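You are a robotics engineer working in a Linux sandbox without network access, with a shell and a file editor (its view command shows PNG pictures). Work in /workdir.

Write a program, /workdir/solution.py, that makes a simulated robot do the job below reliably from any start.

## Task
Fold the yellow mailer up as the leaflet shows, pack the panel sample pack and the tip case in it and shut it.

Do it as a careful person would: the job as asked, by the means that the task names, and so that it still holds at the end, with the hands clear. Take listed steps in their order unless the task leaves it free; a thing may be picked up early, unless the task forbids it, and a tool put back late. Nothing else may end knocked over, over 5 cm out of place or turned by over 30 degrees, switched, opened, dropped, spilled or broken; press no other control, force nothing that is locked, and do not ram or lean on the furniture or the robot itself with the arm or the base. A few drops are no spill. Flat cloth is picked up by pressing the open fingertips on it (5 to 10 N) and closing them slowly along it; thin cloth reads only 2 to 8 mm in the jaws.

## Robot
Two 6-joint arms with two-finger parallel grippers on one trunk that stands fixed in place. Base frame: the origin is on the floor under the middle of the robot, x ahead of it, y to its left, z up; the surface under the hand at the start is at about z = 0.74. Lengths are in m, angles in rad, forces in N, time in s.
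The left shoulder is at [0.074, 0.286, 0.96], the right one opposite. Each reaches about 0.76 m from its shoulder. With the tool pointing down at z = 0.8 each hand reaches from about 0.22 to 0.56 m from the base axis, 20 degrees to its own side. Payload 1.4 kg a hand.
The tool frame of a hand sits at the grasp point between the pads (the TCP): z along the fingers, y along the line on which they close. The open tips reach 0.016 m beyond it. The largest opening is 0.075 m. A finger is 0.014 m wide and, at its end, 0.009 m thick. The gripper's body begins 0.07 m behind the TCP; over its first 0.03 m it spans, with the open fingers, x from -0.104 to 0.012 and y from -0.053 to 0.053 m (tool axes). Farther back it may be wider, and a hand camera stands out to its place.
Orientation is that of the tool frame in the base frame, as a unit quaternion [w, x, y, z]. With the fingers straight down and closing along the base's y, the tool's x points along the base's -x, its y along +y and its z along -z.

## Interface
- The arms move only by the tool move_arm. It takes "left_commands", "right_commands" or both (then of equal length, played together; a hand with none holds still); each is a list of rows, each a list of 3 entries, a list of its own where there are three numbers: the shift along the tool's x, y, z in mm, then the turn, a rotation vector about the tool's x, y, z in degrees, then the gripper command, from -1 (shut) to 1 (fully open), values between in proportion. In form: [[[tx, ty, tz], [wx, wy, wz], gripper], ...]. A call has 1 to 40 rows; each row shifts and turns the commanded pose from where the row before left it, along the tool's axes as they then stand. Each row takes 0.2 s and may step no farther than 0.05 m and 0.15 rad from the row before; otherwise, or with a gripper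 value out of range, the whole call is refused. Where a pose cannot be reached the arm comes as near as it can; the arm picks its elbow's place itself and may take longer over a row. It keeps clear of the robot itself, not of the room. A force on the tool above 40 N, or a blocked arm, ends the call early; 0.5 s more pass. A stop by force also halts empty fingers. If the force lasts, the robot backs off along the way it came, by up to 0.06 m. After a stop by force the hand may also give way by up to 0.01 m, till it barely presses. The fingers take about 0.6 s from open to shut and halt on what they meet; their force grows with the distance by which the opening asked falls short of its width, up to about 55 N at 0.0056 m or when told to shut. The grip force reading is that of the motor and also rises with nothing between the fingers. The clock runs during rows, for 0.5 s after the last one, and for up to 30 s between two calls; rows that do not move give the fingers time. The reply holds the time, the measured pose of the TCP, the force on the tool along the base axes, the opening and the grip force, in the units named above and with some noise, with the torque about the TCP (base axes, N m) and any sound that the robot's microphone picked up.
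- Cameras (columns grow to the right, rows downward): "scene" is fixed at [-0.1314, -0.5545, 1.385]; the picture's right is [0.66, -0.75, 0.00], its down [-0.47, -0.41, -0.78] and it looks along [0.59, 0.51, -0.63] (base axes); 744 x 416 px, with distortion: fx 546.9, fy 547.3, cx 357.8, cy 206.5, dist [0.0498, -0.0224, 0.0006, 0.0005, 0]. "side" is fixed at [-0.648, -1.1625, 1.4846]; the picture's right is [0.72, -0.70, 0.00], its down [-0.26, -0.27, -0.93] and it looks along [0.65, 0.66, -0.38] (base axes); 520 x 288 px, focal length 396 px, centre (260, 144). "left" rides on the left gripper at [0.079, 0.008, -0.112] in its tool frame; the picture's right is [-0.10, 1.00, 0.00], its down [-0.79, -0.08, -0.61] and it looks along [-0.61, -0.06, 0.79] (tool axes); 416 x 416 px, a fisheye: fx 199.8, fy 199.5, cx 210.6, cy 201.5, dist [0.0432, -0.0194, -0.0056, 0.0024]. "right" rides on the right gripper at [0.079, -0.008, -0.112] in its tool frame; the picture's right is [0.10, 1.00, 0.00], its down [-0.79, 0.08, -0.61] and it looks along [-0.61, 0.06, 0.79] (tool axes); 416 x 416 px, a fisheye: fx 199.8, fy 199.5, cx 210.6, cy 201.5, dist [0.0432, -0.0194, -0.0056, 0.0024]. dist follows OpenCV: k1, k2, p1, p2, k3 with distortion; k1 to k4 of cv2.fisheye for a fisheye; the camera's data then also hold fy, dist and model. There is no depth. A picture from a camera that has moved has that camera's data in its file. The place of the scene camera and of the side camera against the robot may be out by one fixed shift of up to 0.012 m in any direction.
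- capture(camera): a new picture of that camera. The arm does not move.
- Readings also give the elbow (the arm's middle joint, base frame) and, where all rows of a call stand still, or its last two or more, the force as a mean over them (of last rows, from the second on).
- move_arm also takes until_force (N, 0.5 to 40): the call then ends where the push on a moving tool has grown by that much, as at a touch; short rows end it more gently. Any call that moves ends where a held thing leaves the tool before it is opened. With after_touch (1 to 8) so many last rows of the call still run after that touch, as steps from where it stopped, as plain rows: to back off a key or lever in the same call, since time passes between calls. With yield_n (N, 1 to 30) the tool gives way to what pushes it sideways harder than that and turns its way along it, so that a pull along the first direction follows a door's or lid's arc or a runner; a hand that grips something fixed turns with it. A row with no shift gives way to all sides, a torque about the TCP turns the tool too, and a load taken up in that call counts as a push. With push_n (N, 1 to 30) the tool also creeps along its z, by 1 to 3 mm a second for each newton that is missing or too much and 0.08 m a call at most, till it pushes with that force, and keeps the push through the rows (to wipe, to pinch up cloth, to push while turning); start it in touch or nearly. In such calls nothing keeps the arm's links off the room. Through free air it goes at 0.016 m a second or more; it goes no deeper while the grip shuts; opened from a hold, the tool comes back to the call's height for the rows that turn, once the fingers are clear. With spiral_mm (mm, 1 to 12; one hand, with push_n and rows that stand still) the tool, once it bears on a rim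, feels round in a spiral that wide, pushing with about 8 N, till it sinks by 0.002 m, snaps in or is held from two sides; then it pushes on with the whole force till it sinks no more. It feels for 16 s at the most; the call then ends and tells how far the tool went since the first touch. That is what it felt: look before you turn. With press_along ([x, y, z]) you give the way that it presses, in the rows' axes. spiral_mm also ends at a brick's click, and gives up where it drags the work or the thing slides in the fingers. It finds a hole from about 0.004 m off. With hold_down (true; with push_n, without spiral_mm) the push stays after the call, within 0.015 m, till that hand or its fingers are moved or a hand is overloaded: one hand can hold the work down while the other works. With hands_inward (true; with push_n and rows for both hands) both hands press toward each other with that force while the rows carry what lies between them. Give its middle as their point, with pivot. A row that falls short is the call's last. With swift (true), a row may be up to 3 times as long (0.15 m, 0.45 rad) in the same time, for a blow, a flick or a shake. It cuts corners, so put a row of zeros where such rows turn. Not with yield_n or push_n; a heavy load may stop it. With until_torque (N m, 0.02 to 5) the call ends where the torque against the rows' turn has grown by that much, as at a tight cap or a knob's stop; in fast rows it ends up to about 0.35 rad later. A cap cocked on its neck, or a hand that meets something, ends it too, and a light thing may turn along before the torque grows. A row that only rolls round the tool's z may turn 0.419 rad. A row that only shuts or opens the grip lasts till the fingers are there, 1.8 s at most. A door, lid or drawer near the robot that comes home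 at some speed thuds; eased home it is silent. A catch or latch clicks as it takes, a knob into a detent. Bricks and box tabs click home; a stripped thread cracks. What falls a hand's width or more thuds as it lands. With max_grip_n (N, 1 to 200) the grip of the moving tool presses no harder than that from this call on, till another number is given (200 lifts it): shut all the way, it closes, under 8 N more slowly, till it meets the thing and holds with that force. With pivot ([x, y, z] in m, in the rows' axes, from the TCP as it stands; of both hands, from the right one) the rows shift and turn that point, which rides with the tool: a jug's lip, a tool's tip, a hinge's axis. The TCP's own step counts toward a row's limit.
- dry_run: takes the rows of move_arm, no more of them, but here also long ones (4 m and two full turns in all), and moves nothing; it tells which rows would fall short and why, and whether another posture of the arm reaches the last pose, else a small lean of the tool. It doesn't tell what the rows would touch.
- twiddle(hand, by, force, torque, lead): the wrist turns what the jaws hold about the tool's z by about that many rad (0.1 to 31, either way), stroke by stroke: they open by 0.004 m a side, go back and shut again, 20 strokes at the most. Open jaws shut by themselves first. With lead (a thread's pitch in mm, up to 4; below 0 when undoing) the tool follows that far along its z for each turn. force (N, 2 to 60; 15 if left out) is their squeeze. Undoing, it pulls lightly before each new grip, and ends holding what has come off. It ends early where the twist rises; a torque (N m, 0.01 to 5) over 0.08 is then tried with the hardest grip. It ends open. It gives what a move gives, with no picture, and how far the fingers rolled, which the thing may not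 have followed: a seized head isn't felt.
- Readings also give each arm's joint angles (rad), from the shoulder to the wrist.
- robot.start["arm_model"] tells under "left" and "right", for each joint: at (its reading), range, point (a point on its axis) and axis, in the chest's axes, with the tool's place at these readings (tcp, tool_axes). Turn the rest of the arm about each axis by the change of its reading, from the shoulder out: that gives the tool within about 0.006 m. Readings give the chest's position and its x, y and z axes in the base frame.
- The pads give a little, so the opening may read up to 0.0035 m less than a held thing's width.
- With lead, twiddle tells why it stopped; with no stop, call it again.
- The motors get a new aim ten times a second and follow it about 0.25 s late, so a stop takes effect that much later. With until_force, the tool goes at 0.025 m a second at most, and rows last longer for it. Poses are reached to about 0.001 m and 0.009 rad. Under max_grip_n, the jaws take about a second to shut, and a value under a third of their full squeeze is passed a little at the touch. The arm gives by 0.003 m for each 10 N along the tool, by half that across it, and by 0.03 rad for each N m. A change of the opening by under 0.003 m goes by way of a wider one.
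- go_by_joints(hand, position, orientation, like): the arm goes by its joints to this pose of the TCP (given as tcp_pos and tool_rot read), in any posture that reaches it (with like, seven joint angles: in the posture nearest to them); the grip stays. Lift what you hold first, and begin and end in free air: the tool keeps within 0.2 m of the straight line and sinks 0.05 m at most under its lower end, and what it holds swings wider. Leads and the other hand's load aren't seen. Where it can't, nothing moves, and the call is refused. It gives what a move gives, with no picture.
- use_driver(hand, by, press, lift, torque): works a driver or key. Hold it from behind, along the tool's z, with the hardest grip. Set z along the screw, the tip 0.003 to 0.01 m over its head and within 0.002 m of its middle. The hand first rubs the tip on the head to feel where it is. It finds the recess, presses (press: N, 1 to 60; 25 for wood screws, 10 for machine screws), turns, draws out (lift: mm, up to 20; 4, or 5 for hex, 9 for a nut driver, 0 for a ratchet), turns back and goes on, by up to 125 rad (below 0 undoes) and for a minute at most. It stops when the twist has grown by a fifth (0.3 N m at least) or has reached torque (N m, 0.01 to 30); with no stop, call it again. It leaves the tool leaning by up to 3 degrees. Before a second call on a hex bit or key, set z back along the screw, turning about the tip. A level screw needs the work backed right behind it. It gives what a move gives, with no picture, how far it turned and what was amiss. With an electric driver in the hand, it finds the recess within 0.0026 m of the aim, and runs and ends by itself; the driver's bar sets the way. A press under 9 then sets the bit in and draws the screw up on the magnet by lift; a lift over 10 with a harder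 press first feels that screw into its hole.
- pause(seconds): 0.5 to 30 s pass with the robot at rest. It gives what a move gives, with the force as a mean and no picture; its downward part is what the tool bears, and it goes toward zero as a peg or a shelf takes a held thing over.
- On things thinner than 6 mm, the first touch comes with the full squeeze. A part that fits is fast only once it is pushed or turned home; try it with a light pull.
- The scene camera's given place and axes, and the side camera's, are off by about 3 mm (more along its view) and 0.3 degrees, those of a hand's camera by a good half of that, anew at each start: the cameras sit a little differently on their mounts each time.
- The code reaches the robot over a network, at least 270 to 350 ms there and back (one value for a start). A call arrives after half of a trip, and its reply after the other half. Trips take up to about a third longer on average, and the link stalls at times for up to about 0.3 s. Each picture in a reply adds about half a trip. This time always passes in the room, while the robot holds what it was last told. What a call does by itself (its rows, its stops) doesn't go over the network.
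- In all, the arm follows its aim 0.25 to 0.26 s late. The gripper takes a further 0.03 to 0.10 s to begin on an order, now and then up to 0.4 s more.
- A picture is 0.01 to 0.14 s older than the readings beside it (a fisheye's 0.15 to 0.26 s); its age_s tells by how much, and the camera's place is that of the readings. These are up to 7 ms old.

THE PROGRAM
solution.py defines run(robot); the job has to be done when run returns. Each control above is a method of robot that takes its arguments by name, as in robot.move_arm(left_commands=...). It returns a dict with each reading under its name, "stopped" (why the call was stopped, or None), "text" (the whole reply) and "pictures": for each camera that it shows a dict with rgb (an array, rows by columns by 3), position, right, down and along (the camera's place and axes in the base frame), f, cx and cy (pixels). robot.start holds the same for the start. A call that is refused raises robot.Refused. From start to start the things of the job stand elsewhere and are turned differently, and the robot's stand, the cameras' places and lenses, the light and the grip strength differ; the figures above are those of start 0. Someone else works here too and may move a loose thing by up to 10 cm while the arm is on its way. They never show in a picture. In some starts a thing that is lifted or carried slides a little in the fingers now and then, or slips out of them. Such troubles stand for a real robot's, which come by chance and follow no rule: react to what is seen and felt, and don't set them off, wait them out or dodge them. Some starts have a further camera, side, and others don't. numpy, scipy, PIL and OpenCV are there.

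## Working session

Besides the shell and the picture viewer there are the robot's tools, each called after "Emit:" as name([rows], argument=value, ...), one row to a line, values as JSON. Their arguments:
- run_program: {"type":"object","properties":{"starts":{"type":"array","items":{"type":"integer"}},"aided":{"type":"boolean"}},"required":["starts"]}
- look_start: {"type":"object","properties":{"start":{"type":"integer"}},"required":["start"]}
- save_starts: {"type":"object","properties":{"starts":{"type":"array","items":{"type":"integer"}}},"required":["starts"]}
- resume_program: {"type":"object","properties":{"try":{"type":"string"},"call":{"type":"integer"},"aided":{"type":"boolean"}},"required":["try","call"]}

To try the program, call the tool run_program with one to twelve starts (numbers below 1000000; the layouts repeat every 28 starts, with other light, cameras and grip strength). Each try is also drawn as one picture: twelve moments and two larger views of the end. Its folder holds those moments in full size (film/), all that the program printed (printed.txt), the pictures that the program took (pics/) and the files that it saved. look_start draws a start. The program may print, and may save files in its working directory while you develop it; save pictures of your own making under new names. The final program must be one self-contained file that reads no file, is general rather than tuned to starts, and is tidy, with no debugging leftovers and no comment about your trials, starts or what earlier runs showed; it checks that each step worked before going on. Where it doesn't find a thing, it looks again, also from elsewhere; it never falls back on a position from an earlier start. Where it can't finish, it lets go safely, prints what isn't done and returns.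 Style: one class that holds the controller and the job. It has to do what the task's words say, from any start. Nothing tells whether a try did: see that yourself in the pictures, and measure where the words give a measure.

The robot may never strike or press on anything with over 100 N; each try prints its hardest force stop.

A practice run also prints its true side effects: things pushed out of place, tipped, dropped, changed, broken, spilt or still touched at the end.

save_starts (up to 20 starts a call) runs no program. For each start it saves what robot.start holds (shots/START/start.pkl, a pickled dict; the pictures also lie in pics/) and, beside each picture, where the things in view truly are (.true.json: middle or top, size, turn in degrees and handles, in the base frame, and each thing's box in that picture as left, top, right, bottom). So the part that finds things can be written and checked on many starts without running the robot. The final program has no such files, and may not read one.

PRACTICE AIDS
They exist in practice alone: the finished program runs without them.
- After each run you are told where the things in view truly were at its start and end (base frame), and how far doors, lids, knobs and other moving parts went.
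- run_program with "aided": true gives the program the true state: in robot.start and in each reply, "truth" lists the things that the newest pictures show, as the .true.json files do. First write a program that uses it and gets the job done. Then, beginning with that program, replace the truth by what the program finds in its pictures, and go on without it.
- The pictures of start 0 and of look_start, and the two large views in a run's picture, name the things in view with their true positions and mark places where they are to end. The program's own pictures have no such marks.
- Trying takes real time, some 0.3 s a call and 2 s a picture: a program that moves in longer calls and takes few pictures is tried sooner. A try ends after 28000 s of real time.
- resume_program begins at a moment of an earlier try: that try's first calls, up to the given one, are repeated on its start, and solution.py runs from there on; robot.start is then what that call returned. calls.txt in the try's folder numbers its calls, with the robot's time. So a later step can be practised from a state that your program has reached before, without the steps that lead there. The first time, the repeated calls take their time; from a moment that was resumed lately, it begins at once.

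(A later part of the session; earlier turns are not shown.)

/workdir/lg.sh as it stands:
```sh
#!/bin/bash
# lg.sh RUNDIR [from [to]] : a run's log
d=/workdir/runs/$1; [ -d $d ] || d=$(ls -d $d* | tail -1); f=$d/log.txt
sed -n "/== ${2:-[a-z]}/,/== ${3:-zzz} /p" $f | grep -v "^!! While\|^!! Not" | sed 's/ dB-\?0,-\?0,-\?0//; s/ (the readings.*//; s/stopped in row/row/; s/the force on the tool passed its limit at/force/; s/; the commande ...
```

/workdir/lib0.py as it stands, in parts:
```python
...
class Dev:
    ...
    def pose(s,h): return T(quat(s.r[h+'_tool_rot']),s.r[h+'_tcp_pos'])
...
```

```bash
cd /workdir && W=135 ./lg.sh 085_start0 fbw | sed 's/ wrong0.00//; s/ cpu [0-9]* wall/ w/' | grep -v "^ end #[0-9]* *$" | head -190
```

```text
== fbw call 148 t 351 w 668
stage sample pack 36 [440. 150.] #148 
picked w43.2 g26 #156 -11,-242,7 ln7,22 F-5,0,1 
down w43.2 g26 #164 88,-282,10 ln22,-7 F3,1,1 
stage tip case 41 [ 365. -480.] #167 
picked w27.0 g26 #176 -220,-184,6 ln11,11 F4,4,7 
down w26.2 g26 #181 -295,224,8 ln16,2 F3,1,4 
astride w9.8 g4 #191 52,-50,17 ln0,0 F0,-2,0 dB2,6,1 tilt2 F=86
front w3.0 g29 #195 52,-54,20 ln0,0 F1,4,0 dB2,1,1 tilt3 B=3
placed w3.0 g29 #200 50,-54,19 ln0,-1 F1,-1,2 dB-0,1,0 tilt3 
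room book -6 [ 341. -116.  742.  266.] #200 dB-0,1,0 tilt3 
pinned w0.0 g37 #208 -59,97,1 ln-41,18 F-8,-3,17 dB1,1,0 tilt3 
swing106 w3.0 g28 #210 55,74,120 ln0,14 F3,-8,-1 dB3,62,1 tilt96 B=96 F=8
left w3.0 g28 #214 54,73,119 ln0,14 F-1,1,7 dB3,62,1 tilt96 
swing128 w3.0 g28 #216 54,117,105 ln0,12 F3,-7,3 dB2,85,1 tilt122 B=122 F=-20
swing134 w3.0 g28 #218 52,131,97 ln0,11 F3,-8,0 dB2,92,1 tilt130 B=130 F=-28
swing140 w3.0 g28 #220 52,139,88 ln0,11 F3,-7,3 dB2,96,1 tilt136 B=135 F=-34
swing144 w3.0 g28 #222 52,143,84 ln0,11 F4,-6,8 dB2,98,1 tilt139 B=137 lid=2 F=-38
swing148 w3.0 g28 #224 52,150,80 ln0,11 F3,-5,10 dB2,102,1 tilt145 lid=7 o+=-2 F=-44
swing92 w3.0 g29 #228 50,51,126 ln1,-34 F-1,1,-1 dB-2,74,1 tilt72 B=69 lid=0 F=-15
swing55 w3.0 g28 #231 50,-4,78 ln0,-26 F0,2,2 dB-2,44,1 tilt38 B=55 o+=0 F=26
swing30 w3.0 g28 #233 51,-45,72 ln0,-11 F2,-3,2 dB-2,2,0 tilt33 lid=-2 F=46
swing6 w3.0 g28 #235 51,-59,29 ln0,0 F0,-4,2 dB-2,-6,0 tilt8 B=58 F=81
   see#236 watch  B48/58 F91/81 
placed w3.0 g28 #237 51,-53,29 ln0,0 F0,-4,2 dB-2,0,0 tilt8 
   see#239 watch  B49/59 F91/82 
placed w3.0 g28 #240 52,-53,28 ln0,0 F-1,-2,2 dB-2,0,-0 tilt8 
room front 29 [ 364. -155.  742.  275.] #240 dB-2,0,-0 tilt8 
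 end #243 B=63 F=44
== ffw call 243 t 614 w 1075
room front 29 [ 371. -155.  742.  277.] #243 
pinned w0.0 g37 #251 -62,21,0 ln-30,-8 F-10,-6,25 
over w0.2 g42 #257 56,-23,25 ln30,2 F4,1,9 fe+=-33 fe-=-33 F=148
 end #262 fe+=-16 fe-=-16 F=87
== flbe call 262 t 674 w 1131
upright front w2.2 g55 #269 37,-55,25 ln27,-7 F1,-3,1 F=84
placed w2.2 g55 #273 37,-56,26 ln27,-6 F0,0,2 
placed w2.2 g55 #276 37,-56,25 ln27,-7 F2,0,2 
room ears 13 [ 345. -197.  742.  245.] #276 
  SHORT#279 left  True row 4 (row 4: the arm is stretched; short by 0.007 m and 0.0 rad)
back ear- w0.0 g38 #281 -110,19,31 ln-45,-25 F-9,0,6 dB6,-2,-3 be-=48 B=93
back ear- w0.0 g38 #291 -55,42,30 ln-44,-25 F-2,-6,1 be-=155 B=74
 end #296 be-=91
== flfe call 296 t 757 w 1245
front ear- w0.0 g37 #301 -56,-31,25 ln-43,17 F-4,-8,1 dB3,7,-2 fe-=157
 end #306 dB1,4,-1 fe-=92
== frbe call 306 t 794 w 1295
upright front w2.2 g55 #317 -39,-55,24 ln-27,-7 F-1,-4,1 
placed w2.2 g55 #321 -37,-55,25 ln-27,-6 F1,-7,2 
placed w2.2 g55 #324 -37,-55,24 ln-27,-6 F0,3,3 
placed w2.2 g55 #327 -37,-56,26 ln-27,-6 F0,-6,1 
placed w2.2 g55 #330 -37,-55,26 ln-27,-6 F1,-2,1 
room ears 5 [453. -75. 742. 236.] #330 
back ear+ w0.3 g39 #335 109,25,26 ln44,-28 F1,2,1 B=88 be+=65
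   see#340 watch  be+42/33 
back ear+ w0.3 g39 #345 56,35,21 ln44,-25 F3,-2,3 B=81 be+=150
 end #350 B=78 be+=88
== frfe call 350 t 899 w 1437
front ear+ w0.3 g39 #355 54,-30,23 ln43,16 F3,-1,3 dB-8,7,2 fe+=158
 end #360 fe+=92
== rrw call 360 t 925 w 1470
placed w2.2 g55 #364 -37,-55,26 ln-27,-6 F-2,-6,2 B=76
room roll 13 [ 467. -114.  742.  246.] #364 
ear w1.6 g55 #375 -86,29,39 ln0,-29 F1,3,0 dB1,5,3 be-=87
   see#380 watch wrong0.01  fe+112/92 fe--2/92 
trim w1.6 g54 #381 -88,26,33 ln-3,-37 F-1,-7,7 dB-0,5,0 B=84
   see#386 watch  fe+112/92 fe-80/92 F50/84 
trim w1.6 g55 #387 -88,25,31 ln-3,-41 F-1,-4,9 dB-0,5,0 B=87
   see#389 watch wrong0.06 [(337, 0.331), (266, 0.587), (584, 0.057)] t+35/-0 fe-80/92 
upright w60.1 g0 #395 94,-10,85 ln36,-37 F1,1,-4 dB3,4,-0 be-=85
over w42.5 g0 #398 90,-9,47 ln23,-34 F2,-2,1 dB2,5,-0 
wrapped w32.3 g0 #401 90,-10,17 ln0,-32 F2,-2,2 dB2,5,-0 
pinched w2.0 g55 #404 87,-8,16 ln-1,-33 F4,-3,3 dB2,6,-1 
   see#410 watch  fe+105/90 fe-80/92 
== rrw2 call 410 t 1060 w 1665
   see#413 watch wrong0.01  fe+105/90 t+-10/-0 fe-80/92 
   see#416 watch  fe+104/90 fe-81/92 
upright front w2.2 g55 #420 -37,-56,23 ln-27,-7 F2,3,-1 dB-3,0,1 B=80
   see#421 watch wrong0.01  fe+104/90 fe-81/92 
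   see#423 watch wrong0.01  fe+104/90 
placed w2.2 g56 #424 -36,-55,23 ln-27,-6 F3,5,3 
room roll 15 [469. -99. 742. 253.] #424 
   see#427 watch  fe+104/90 
   see#429 watch wrong0.01  fe+104/90 
ear w1.5 g55 #435 -87,26,31 ln0,-33 F0,2,2 be-=90
   see#440 watch wrong0.02  fe+103/90 
trim w1.5 g55 #441 -87,23,27 ln-2,-38 F-2,-6,8 be-=87 B=84
   see#443 watch  t+-9/-0 i+10/-0 
under w0.0 g42 #446 196,-10,15 ln44,-39 F1,2,-1 dB-1,4,1 tilt11 be-=85 o-=11
back down w1.7 g55 #451 -85,25,26 ln-3,-39 F-1,-2,7 dB0,4,0 tilt3 be-=88 B=87 fe+=90 o-=2 t+=7 i+=6 o+=13
raised w0.0 g42 #453 141,-12,86 ln44,-39 F3,-1,-2 dB0,4,0 o+=55
upright w59.6 g0 #455 92,-10,87 ln36,-37 F2,-2,1 dB-1,4,-1 o+=90
over w41.9 g0 #458 88,-7,51 ln23,-35 F2,-1,2 dB-2,1,-4 be-=90 fe+=94 t+=81 i+=8 be+=96
wrapped w31.9 g1 #461 88,-5,21 ln0,-34 F0,-1,4 dB-2,1,-4 fe+=90 t+=98 i+=54 F=86 be+=90
  STOP#462 row 11 (right hand): the held thing left the tool
pinched w8.4 g55 #464 84,-3,20 ln-1,-35 F-2,2,1 dB-2,3,-3 t+=70 i+=110
   see#470 watch  fe+103/90 
   see#472 watch  fe+103/90 
  #475 heard: click, click
seated w0.0 g39 #477 83,-7,62 ln0,-33 F1,-6,18 dB-3,-1,-0 t+=90 i+=91
   see#479 watch  fe+103/89 
 end #479 dB-3,-1,-0 
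== rlw call 479 t 1200 w 1823
   see#481 watch  fe+103/89 
wall w9.0 g55 #487 83,-7,36 ln0,-33 F-3,4,0 
   see#490 watch  fe+103/89 
   see#493 watch  fe+103/90 
placed w8.9 g55 #494 87,-7,36 ln0,-32 F0,0,2 
room roll 17 [ 406. -248.  742.  246.] #494 
   see#496 watch wrong0.02  fe+103/89 
under w0.1 g42 #499 -191,-12,16 ln-45,-39 F0,1,1 dB6,-0,-1 tilt10 
back down w8.9 g55 #504 86,-5,32 ln-1,-33 F3,-8,18 o-=17 t-=8 i-=7
raised w0.1 g42 #506 -138,-11,85 ln-44,-39 F-2,1,-2 o-=59
upright w60.4 g0 #508 -88,-10,90 ln-37,-37 F-2,-7,1 o-=90
over w42.1 g0 #511 -85,-6,53 ln-23,-35 F-4,-5,2 dB1,3,-1 be-=92 t-=78 i-=9
wrapped w31.9 g1 #514 -85,-7,22 ln-1,-34 F3,5,2 dB2,4,-1 t-=98 i-=54 fe-=90
  STOP#515 row 12 (left hand): the held thing left the tool
  #515 heard: click, click
pinched w8.4 g55 #517 -82,-7,20 ln0,-33 F1,2,0 dB2,4,-1 be-=90 t-=81 i-=99
   see#523 watch wrong0.01  fe+103/90 
   see#525 watch wrong0.01  fe+103/90 
seated w0.0 g43 #532 -82,-7,60 ln0,-34 F-4,-10,14 dB-3,-2,-1 t-=89 i-=91
   see#534 watch  fe+103/90 
 end #534 dB-3,-2,-1 
== ptc call 534 t 1317 w 1975
   see#537 watch  fe+103/90 
placed w8.9 g55 #538 87,-5,33 ln0,-33 F1,-10,18 dB3,1,-0 
room pack 23 [ 404. -191.  742.  274.] #538 dB3,1,-0 
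   see#541 watch  fe+103/89 
picked w24.9 g27 #548 280,-62,6 ln2,-1 F1,1,2 
   see#552 watch wrong0.01  fe+103/89 
down w24.9 g27 #556 4,27,15 ln2,-18 F1,-3,0 
   see#560 watch wrong0.01  fe+103/89 
packed [ 1. 30.] #561 
== psp call 561 t 1378 w 2036
   see#563 watch  fe+103/89 
wall w8.6 g55 #569 85,-10,34 ln0,-33 F-1,2,0 
   see#571 watch  fe+103/90 
placed w8.6 g55 #572 87,-10,34 ln0,-32 F-1,-2,2 dB3,-1,0 
room pack 25 [ 345. -114.  742.  293.] #572 dB3,-1,0 
   see#575 watch  fe+103/89 
picked w42.9 g28 #582 -209,196,6 ln6,1 F3,3,1 t+=87
  SHORT#588 left  True row 2 (row 2: the arm can't take that pose from this posture; short by 0.012 m and 0.035 rad)
  SHORT#589 left  True row 1 (row 1: joint 4 at its end; short by 0.008 m and 0.035 rad)
  SHORT#590 left  True row 1 (row 1: joint 4 at its end; short by 0.008 m and 0.035 rad)
  SHORT#591 left  True row 1 (row 1: joint 4 at its end; short by 0.008 m and 0.035 rad)
  SHORT#592 left  True row 1 (row 1: the arm can't take that pose from this posture; short by 0.005 m and 0.017 rad)
down w43.4 g28 #593 -9,-18,74 ln-3,-2 F-2,-1,1 lid=1
  SHORT#595 left  True row 2 (row 2: the arm can't take that pose from this posture; short by 0.015 m and 0.0 rad)
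  SHORT#596 left  True row 3 (row 3: joint 4 at its end; short by 0.013 m and 0.0 rad)
   see#600 achieve  fe+103/89 
== psp2 call 600 t 1489 w 2197
== frw call 600 t 1489 w 2197
   see#602 watch  fe+103/89 
wall w8.5 g55 #607 86,-7,35 ln0,-33 F-1,-1,0 i+=93 lid=-1 tuck=4
   see#609 watch  fe+103/90 t-82/89 
placed w8.5 g55 #610 87,-7,36 ln0,-33 F3,-4,6 
room wing 24 [370. -96. 742. 264.] #610 
   see#612 watch  fe+103/90 t-82/89 
wall w8.4 g54 #618 -84,-6,35 ln0,-33 F-2,-2,0 
   see#621 watch  fe+103/89 t-82/89 
   see#623 watch  t-82/89 
wing90 w47.7 g0 #626 83,53,102 ln54,3 F4,4,-1 lid=7 w+=99
pinched w4.5 g47 #630 56,57,104 ln55,4 F1,-1,0 lid=2 w+=172
   see#633 watch  t-82/89 
 end #633 lid=-2 tuck=2 w+=98
== ftf call 633 t 1553 w 2333
   see#636 watch wrong0.03  t-82/89 
placed w8.4 g55 #637 -83,-5,35 ln1,-33 F-5,-1,3 
room tuck 23 [ 380. -115.  742.  283.] #637 
   see#640 watch  t-82/89 
   see#642 watch wrong0.01  t-82/89 
lid w2.3 g55 #646 -64,65,110 ln-66,7 F-2,-2,3 
   see#648 watch  t-82/89 
tuck w0.0 g42 #663 19,49,177 ln20,-46 F-1,5,9 dB-2,-8,-3 tilt2 tuck=61
   see#668 watch wrong0.02  t-82/89 tuck61/34 
   see#671 act  w-14/0 fe+103/89 lid-9/-1 t-82/89 tuck45/34 
 end #671 tuck=34
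== ftf2 call 671 t 1642 w 2509
room tuck 24 [ 361. -122.  742.  277.] #671 
   see#674 watch wrong0.06 [(178, 0.061), (170, 0.063), (153, 0.063)] w-7/0 t-82/89 tuck41/34 
lid w2.1 g55 #679 -64,65,108 ln-66,9 F1,3,0 dB-3,0,1 lid=-5 tuck=31
   see#681 watch  w-7/-0 t-82/89 
tuck w0.0 g40 #695 18,52,177 ln21,-46 F0,1,9 dB1,-7,-1 tuck=64
   see#700 watch wrong0.04  w-6/-0 lid-7/-0 t-82/89 tuck61/36 
   see#703 act  w-7/-0 lid-6/-0 t-82/89 tuck46/36 
 end #703 dB-2,-3,-1 lid=-0 tuck=36
== flw call 703 t 1737 w 2657
room wing 19 [ 360. -124.  742.  274.] #703 dB-2,-3,-1 
   see#705 watch  fe+103/89 t-81/89 tuck45/36 
```

```bash
cd /workdir && cat > lg.sh <<'E'
#!/bin/bash
# lg.sh RUNDIR [from [to]] : a run's log
d=/workdir/runs/$1; [ -d $d ] || d=$(ls -d $d* | tail -1); f=$d/log.txt
sed -n "/== ${2:-[a-z]}/,/== ${3:-zzz} /p" $f | grep -v "^!! Not" | grep -v "${X:-zzzz}" | sed 's/ dB-\?0,-\?0,-\?0//; s/ (the readings.*//; s/stopped in row/row/; s/the force on the tool passed its limit at/force/; s/; the commanded pose.*//; s/ (1 is at the shoulder)//; s/ wrong0.00//; s/ cpu [0-9]* wall/ w/; s/^!! While [^:]*:/!!/' | grep -v "^ end #[0-9]* *$" | cut -c1-${W:-125}
E
sed -n 586,594p runs/085_start0/calls.txt | tr '\n' ';'; X="see#\|^!!" ./lg.sh 085_start0 flw flw2; X="see#\|^!!" ./lg.sh 085_start9 ftf flw2; X="^!!" ./lg.sh 085_start9 fbw ffw | head -30; X="see#\|^!!" ./lg.sh 085_start21 ftf sl3
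```

```text
586 1441.2 s move_arm;587 1441.5 s capture;588 1455.7 s move_arm;589 1457.0 s move_arm;590 1458.5 s move_arm;591 1459.8 s move_arm;592 1461.0 s move_arm;593 1461.3 s capture;594 1463.3 s move_arm;== flw call 703 t 1737 w 2657
room wing 19 [ 360. -124.  742.  274.] #703 dB-2,-3,-1 
wall w8.6 g55 #709 84,-14,35 ln0,-40 F1,-2,0 
  STOP#710 row 10 (left hand): the arm was blocked
  SHORT#713 right True row 3 (row 3: the arm would meet the robot's body; short by 0.006 m and 0.0 rad)
== flw2 call 717 t 1768 w 2683
== flw3 call 734 t 1810 w 2733
room wing 15 [ 356. -123.  742.  274.] #734 
wall w8.3 g55 #740 85,-13,35 ln0,-40 F0,-2,1 
  STOP#741 row 11 (left hand): the arm was blocked
  SHORT#746 right True row 3 (row 3: the arm would meet the robot's body; short by 0.008 m and 0.0 rad)
== flw4 call 751 t 1853 w 2776
room wing 16 [ 356. -123.  742.  275.] #751 
wall w8.6 g55 #759 85,-16,34 ln0,-40 F-1,0,0 
  STOP#760 row 11 (left hand): the arm was blocked
  SHORT#765 right True row 3 (row 3: the arm would meet the robot's body; short by 0.007 m and 0.0 rad)
== end call 771 t 1900 w 2817
== ftf call 561 t 1400 w 1925
placed w8.6 g59 #565 -83,-6,39 ln0,-33 F0,0,2 lid=-2
room tuck 29 [ 395. -101.  744.  -73.] #565 
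lid w1.9 g59 #574 -65,64,111 ln-66,4 F-3,-3,1 dB-3,1,-0 t-=90
tuck w0.0 g46 #591 18,47,174 ln20,-47 F0,5,8 dB-5,-7,-1 tilt3 lid=1 tuck=73
 end #599 tuck=41
== flw call 599 t 1518 w 2082
room wing 21 [ 383. -104.  744.  -80.] #599 
wall w8.5 g59 #607 85,-15,35 ln0,-40 F0,2,0 i+=89 w+=86
  STOP#608 row 9 (left hand): the arm was blocked
== flw2 call 618 t 1567 w 2164
== fbw call 88 t 212 w 408
stage tip case 42 [ 380. -465.] #88 
picked w0.1 g0 #96 -172,315,5 ln37,-35 F-3,4,1 
== fbw2 call 102 t 249 w 474
stage tip case 42 [ 380. -465.] #109 
picked w25.0 g29 #117 -167,241,6 ln26,-17 F0,1,1 
down w25.0 g29 #123 292,175,8 ln-22,-23 F-1,-2,2 
astride w13.9 g9 #133 -62,-65,29 ln0,4 F-5,-4,8 dB-3,23,-2 F=41
front w12.6 g59 #137 -62,-70,24 ln0,4 F-4,-6,17 dB-3,23,-2 F=33
== fbw3 call 143 t 369 w 727
stage sample pack 37 [ 245. -480.] #143 F=28
picked w45.1 g29 #151 -295,64,6 ln7,-20 F-3,1,8 
down w45.1 g29 #157 343,40,11 ln17,12 F1,0,7 
astride w14.1 g8 #167 -63,-64,32 ln0,3 F1,-7,8 dB-4,13,-1 F=56
front w2.9 g14 #171 -63,-43,29 ln0,-3 F-1,-1,17 dB-5,14,-1 F=85
placed w3.9 g19 #175 -60,-57,28 ln2,-4 F-3,1,18 dB-3,1,-0 fe-=-2
  STOP#176 row 6 (right hand): the arm was blocked (arm near the robot's body)
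  SHORT#176 right True row 6 (row 6: the arm would meet the robot's body; short by 0.005 m and 0.0 rad)
  SHORT#177 right True row 1 (row 1: the arm would meet the robot's body; short by 0.01 m and 0.0 rad)
   see#178 watch wrong0.01 [(694, 0.444), (668, 0.477), (1003, 0.006)] o-7/0 F58/48 [6. 2. 0.]
== fbw4 call 181 t 484 w 888
astride w5.6 g0 #189 59,-49,22 ln0,-1 F1,-1,2 dB-1,5,0 tilt2 B=2
front w2.7 g22 #193 60,-51,23 ln1,-1 F0,3,0 dB-1,3,0 tilt3 
placed w2.7 g22 #197 58,-55,23 ln0,-1 F0,0,3 dB-2,-1,-0 tilt3 
room book 1 [ 320. -123.  744.  -77.] #197 dB-2,-1,-0 tilt3 
astride w3.0 g3 #207 50,-52,20 ln0,0 F1,-2,3 dB-2,1,1 tilt4 
front w2.6 g30 #211 49,-52,21 ln0,0 F0,-2,0 dB-2,1,1 tilt4 
pinned w0.0 g41 #221 -61,95,2 ln-40,18 F-10,1,19 dB1,-2,0 tilt4 B=4
swing106 w2.6 g30 #223 55,73,123 ln-1,15 F2,-9,-2 dB3,60,2 tilt95 F=10 B=92 lid=4
left w2.6 g30 #227 54,73,119 ln-1,15 F1,-2,6 dB3,61,1 tilt95 B=95 lid=1
== ftf call 755 t 1848 w 2636
placed w8.9 g50 #759 -86,-8,37 ln0,-32 F-1,-1,2 
room tuck 30 [ 384. -118.  739.  305.] #759 
lid w2.2 g50 #770 -64,61,109 ln-66,5 F1,1,-3 
tuck w0.0 g37 #787 22,48,176 ln19,-46 F0,4,9 dB-2,-6,-3 w-=2 lid=-1 tuck=59
 end #795 tuck=33
== flw call 795 t 1958 w 2768
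room wing 24 [ 369. -120.  739.  300.] #795 
wall w8.4 g50 #802 84,-16,34 ln1,-40 F0,-1,1 i+=91 w+=86
wing90 w48.2 g0 #807 -83,52,99 ln-65,6 F-6,-1,1 w-=84 lid=3
  STOP#809 row 4 (left hand): the held thing left the tool
pinched w4.7 g4 #811 -60,59,97 ln-65,7 F1,1,1 dB3,-2,0 w-=172 lid=-2
 end #814 dB4,-1,-1 w-=98
== sl call 814 t 1998 w 2823
placed w8.4 g50 #818 87,-16,36 ln0,-39 F0,-3,5 dB2,-3,0 
room shut 27 [ 365. -120.  739.  281.] #818 dB2,-3,0 
astride w45.6 g0 #827 2,58,160 ln25,0 F1,2,1 lid=-0
e48 w32.0 g2 #829 -2,1,127 ln27,-24 F1,5,3 dB2,-1,-0 tilt3 B=91 lid=22 tuck=28
e36 w32.0 g2 #833 -1,-17,109 ln30,-36 F0,3,4 dB2,-6,-1 lid=39
e25 w32.2 g2 #837 -2,-26,95 ln35,-46 F1,-1,6 dB2,-8,-1 lid=50 tuck=26 w+=88
e16 w36.0 g3 #839 0,-16,88 ln27,-19 F0,-3,8 dB1,-7,-1 tilt12 lid=73 tuck=-36
pressed w62.4 g2 #843 -1,-38,67 ln26,-4 F0,0,9 dB2,-8,-1 lid=82 tuck=-69
 end #847 lid=47 tuck=-34
== sl2 call 847 t 2088 w 2946
room shut 31 [ 353. -123.  739.  281.] #847 
astride w32.4 g0 #855 2,-21,110 ln28,-27 F-1,3,0 
e48 w32.4 g0 #856 2,-21,110 ln28,-27 F-1,3,0 
e36 w32.4 g0 #858 0,-23,104 ln29,-31 F0,2,1 lid=51 tuck=-32
e25 w32.4 g0 #860 -1,-28,89 ln32,-42 F1,1,4 lid=60
e16 w32.9 g2 #862 -2,-25,84 ln26,-18 F1,-4,3 lid=66 tuck=-45
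pressed w62.5 g2 #866 -3,-38,62 ln26,-5 F0,-1,6 lid=87 tuck=-66
 end #870 lid=50 tuck=-35
== sl3 call 870 t 2184 w 3046
```

```bash
cd /workdir && ls && wc -l src/*.py && cat mk.sh && cat ed.py && cat hx.py && nproc && free -m
```

```text
__pycache__
cal.pkl
cal1.py
cal2.py
cal3.py
cal4.py
cal6.pkl
cal_033_start18.pkl
cal_033_start9.pkl
cam.py
chk.py
d1.py
d2.py
d3.py
d4.py
d5.py
d6.py
d7.py
design.py
dev.py
e1.py
ed.py
flat.py
g3.py
geo.py
guard.py
guard2.py
hand.py
handv.py
hx.py
job.py
last.sh
lay.py
lg.sh
lib0.py
m1.py
m2.py
m3.py
m4.py
m5.py
m6.py
mask1.py
mk.sh
mock.py
mont.py
mv.py
old
old_close.txt
ov.py
pe.py
pics
q.py
r1.py
r2.py
r3.py
runs
shots
solution.py
src
start0
sv.py
t1.py
t2.py
t3.py
t4.py
t5.py
t6.py
t7.py
tmpl.py
tmpl2.py
v
   197 src/a_head.py
   105 src/b_kin.py
    77 src/c_card.py
   259 src/d_cam.py
   171 src/e_move.py
   261 src/e_plan.py
   311 src/f_hold.py
   339 src/f_zfold.py
   172 src/g_pack.py
    70 src/z_tail.py
  1962 total
#!/bin/bash
cat /workdir/src/*.py > /workdir/job.py
"ed.sub(old,new) over src/*; ed.fn(name,text) replaces a method"
import glob,re,os
def sub(old,new):
    hits=[p for p in glob.glob('/workdir/src/*.py') if old in open(p).read()]
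    assert len(hits)==1 and open(hits[0]).read().count(old)==1,('sub',len(hits),old[:80])
    s=open(hits[0]).read(); open(hits[0],'w').write(s.replace(old,new))
def fn(name,text):
    for p in glob.glob('/workdir/src/*.py'):
        s=open(p).read(); m=re.search(r'(    @staticmethod\n)?    def %s\(.*?(?=\n\n    (def |@|# ---)|\n\n\ndef |\n?\Z)'%name,s,re.S)
        if m: open(p,'w').write(s[:m.start()]+text.strip('\n')+s[m.end():]); return
    raise KeyError(name)
def show(*names):
    s=''.join(open(p).read() for p in sorted(glob.glob('/workdir/src/*.py')))
    for name in names: print(re.search(r'    def %s\(.*?(?=\n\n    (def |@|# ---)|\n\n\ndef |\n?\Z)'%name,s,re.S)[0])
import atexit; atexit.register(lambda:os.system('/workdir/mk.sh'))
if __name__=='__main__':
    import sys; show(*sys.argv[1:])
"dev harness"
import sys,pickle,glob,copy,types,os,ctypes,time
T0=time.time(); _c=ctypes.CDLL("libc.so.6"); _c.mallopt(-1,1<<30); _c.mallopt(-3,32<<20)
sys.path.insert(0,'/workdir')
from job import *
cv2.setNumThreads(1)
np.set_printoptions(suppress=True,precision=1,linewidth=200)
NAME={'front wall':'front','back wall':'back','lid':'lid','tuck flap':'tuck'}
for s_,e_ in (('left','-'),('right','+')):
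    for a_,b_ in {'front ear':'front ear','back ear':'back ear','outer wall':'outer','wall top':'top','inner wall':'inner','lid wing':'wing'}.items(): NAME[s_+' '+a_]=b_+e_
SH=lambda n:n.replace('front ear','fe').replace('back ear','be').replace('front','F').replace('back','B').replace('outer','o').replace('inner','i').replace('top','t').replace('wing','w')
class Spy:
    def __init__(s,robot,n0=0):
        s.robot=robot; s.start=robot.start; s.Refused=robot.Refused; s.n=n0; s.ang={}; s.things={}; s.fresh=set(); s.see(robot.start)
    def see(s,r):
        if 'truth' not in r: return
        s.fresh=set()
        for t in r['truth']:
            s.things[t['name']]=t
            if 'now' in t and t['name'][14:] in NAME: s.ang[NAME[t['name'][14:]]]=t['now']; s.fresh.add(NAME[t['name'][14:]])
    def __getattr__(s,k):
        f=getattr(s.robot,k)
        def g(**kw):
            r=f(**kw); s.n+=1; s.see(r)
            if k!='dry_run':
                if r.get('stopped') and 'until_force' not in kw: print('  STOP#%d'%s.n,r['stopped'][:110])
                for a,b in r.items():
                    if 'out of reach' in a: print('  SHORT#%d'%s.n,a[:5],'short by' in r['text'],str(b)[-110:])
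                for m in re.findall(r'[^\n]*(?:click|thud|crack|sound)[^\n]*',r.get('text','')): print('  #%d'%s.n,m[:90])
            return r
        return g
LOG=open('log.txt','w',buffering=1) if os.path.basename(os.path.dirname(os.getcwd()))=='runs' else sys.stdout
def print(*a): LOG.write(' '.join(map(str,a))+'\n')
import job,builtins,traceback,time
job.print=lambda *a:(print('!!',*a),builtins.print(str(a[0])[:90]))
class Dev(MailerJob):
    oracle=0; quiet=0
    def __init__(s,robot,run=None,mark=None):
        s.shots=[]; s.marks={}; s.gauge=np.zeros(4)
        if run is None: super().__init__(Spy(robot)); return
        s.marks=pickle.load(open(f'/workdir/runs/{run}/marks.pkl','rb')); m=copy.deepcopy(s.marks[mark]); s.marks={k:v for k,v in s.marks.items() if v['n']<=m['n']}
        s.__dict__.update(m['d']); s.robot=Spy(robot,m['n']); s.robot.ang={**m['ang'],**s.robot.ang}; s.robot.things={**m['things'],**s.robot.things}
        if 't' in robot.start: s.reading=robot.start
        s.build_card_model()
    def core(s): return {k:v for k,v in s.__dict__.items() if k not in ('robot','shots','marks','panel_map','oracle','quiet')}
    def mark(s,name):
        d=s.core(); d['reading']={k:v for k,v in s.reading.items() if k!='pictures'}
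        s.marks[name]=copy.deepcopy(dict(d=d,n=s.robot.n,ang=s.robot.ang,things=s.robot.things)); print(f'== {name} call {s.robot.n} t {s.reading["t"]:.0f} cpu {time.process_time():.0f} wall {time.time()-T0:.0f}')
    def save(s): pickle.dump(s.marks,open('marks.pkl','wb')); pickle.dump(s.shots,open('shots.pkl','wb'))
    def make_shot(s,side,p):
        s.shots.append(dict(side=side,p=p,reading={k:v for k,v in s.reading.items() if k not in('pictures','truth')},state=s.state.copy(),cov=s.cov.copy(),ang=dict(s.robot.ang),fresh=set(s.robot.fresh),things=dict(s.robot.things),n=s.robot.n,arms=s.arms,mounts=copy.deepcopy(s.mounts),holding=dict(s.holding),items=dict(s.items),sizes=dict(s.sizes),gauge=s.gauge,by=[f.name for f in traceback.extract_stack()[-7:-2]]))
        return super().make_shot(side,p)
    def truebox(s):
        t=s.robot.things['yellow mailer']; return np.array([t['centre'][0]*1000,t['centre'][1]*1000,740,t['yaw']])
    def tell(s,tag='',side=None,across=0):
        o=f'{tag} #{s.robot.n}'
        if side:
            z=(inverse(s.box())@s.true_pose(side))[:3,2]; f=lambda v:','.join('%.0f'%(x+0.) for x in np.round(v)+0.)
            o+=f" {f(s.where(side,across))} ln{f(np.degrees(np.arctan2(-z[:2],-z[2])))} F{f(s.box()[:3,:3].T@np.array(s.reading[HAND[side]+'_ft_force']))}"
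        if 'yellow mailer' in s.robot.things:
            b=s.truebox(); d=b-s.state[BOX]-s.gauge; d[3]=wrap(d[3]); d[:2]=s.box()[:2,:2].T@d[:2]; tl=s.robot.things['yellow mailer']['tilt']
            if np.abs(d[[0,1,3]]).max()>2.5 or tl>1: o+=' dB%.0f,%.0f,%.0f'%tuple(d[[0,1,3]])+(f' tilt{tl}' if tl>1 else '')
            o+=' '+' '.join(f'{SH(k).replace(" ","")}={v:.0f}' for k,v in s.robot.ang.items() if abs(v-getattr(s,'told',{}).get(k,0))>=2)
            s.told={k:v if abs(v-getattr(s,'told',{}).get(k,0))>=2 else getattr(s,'told',{}).get(k,0) for k,v in s.robot.ang.items()}
        print(o)
    def note(s,tag='',side=None,across=0):
        if side: tag+=' w%.1f g%.0f'%(s.width(side),s.reading[HAND[side]+'_grasp_force'])
        if side and not s.quiet: s.robot.capture(camera='scene')
        s.tell(tag,side,across)
    def match(s,shot,touched=()):
        w=super().match(shot,touched)
        if 'truth' in s.robot.start or s.robot.things:
            fresh=s.robot.fresh; e=' '.join(f'{SH(k).replace(" ","")}{s.angle(k):.0f}/{v:.0f}' for k,v in s.robot.ang.items() if k in fresh and abs(v-s.angle(k))>6)
            b=s.truebox()-s.state[BOX]-s.gauge; b[3]=wrap(b[3]); big=np.abs(b[[0,1,3]]).max()>6
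            if e or big or w>.05: print(f'   see#{s.robot.n} {traceback.extract_stack()[-4].name} wrong{w:.2f} {s.why if w>.05 or big else ""} {e}',b[[0,1,3]].round() if big else '')
        elif w>.05: print(f'   see#{s.robot.n} wrong{w:.2f} {s.why}')
        return w
    def look(s,side,touched=()):
        if not s.oracle: return super().look(side,touched)
        s.snap(side); s.truth(); s.shots[-1].update(ang=dict(s.robot.ang),things=dict(s.robot.things),fresh=s.shots[-1]['fresh']|s.robot.fresh); return 0
    def truth(s):
        "set the estimate from the truth"
        s.robot.capture(camera='scene'); b=s.truebox()-s.gauge; b[3]=s.state[BOX][3]+wrap(b[3]-s.state[BOX][3])
        for i,sp in ((0,.7),(1,.7),(3,.5)): s.loosen(BOX.start+i,sp,b[i])
        for n,a in s.robot.ang.items(): s.expect(n,a,1)
    def explore(s):
        super().explore()
        if 'yellow mailer' in s.robot.things:
            s.robot.capture(camera='scene'); s.gauge=s.truebox()-s.state[BOX]; s.gauge[3]=wrap(s.gauge[3]); print('gauge',s.gauge,'box',s.state[BOX],{k:v[:2,3] for k,v in s.items.items()})
    def achieve(s,what,done,action,tries=None):
        key=''.join(w[0] for w in what.split() if w!='the')+{'left':'','right':''}.get('','')
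        if s.past:
            if key==s.past: s.past=None
            else: return True
        s.mark(key); c=[0]
        def act():
            c[0]+=1
            if c[0]>1: s.mark(key+str(c[0]))
            action(); s.tell(' end')
        ok=super().achieve(what,done,act,s.tries.get(key,s.tries['']))
        s.summary+=f' {key}:{c[0]}'
        return ok and key!=s.until
    def go(s,start=None,until=None,tries=3,**more):
        s.past=start and start.rstrip('0123456789'); s.until=until; s.tries={'':tries,'rfw':9,**more}; s.summary=''
        try: s.run()
        except Exception: builtins.print(traceback.format_exc()[-600:]); print(traceback.format_exc())
        finally: s.mark('end'); s.save(); builtins.print(s.summary)
2
               total        used        free      shared  buff/cache   available
Mem:            3987         329        3684          13         193        3657
Swap:              0           0           0
```

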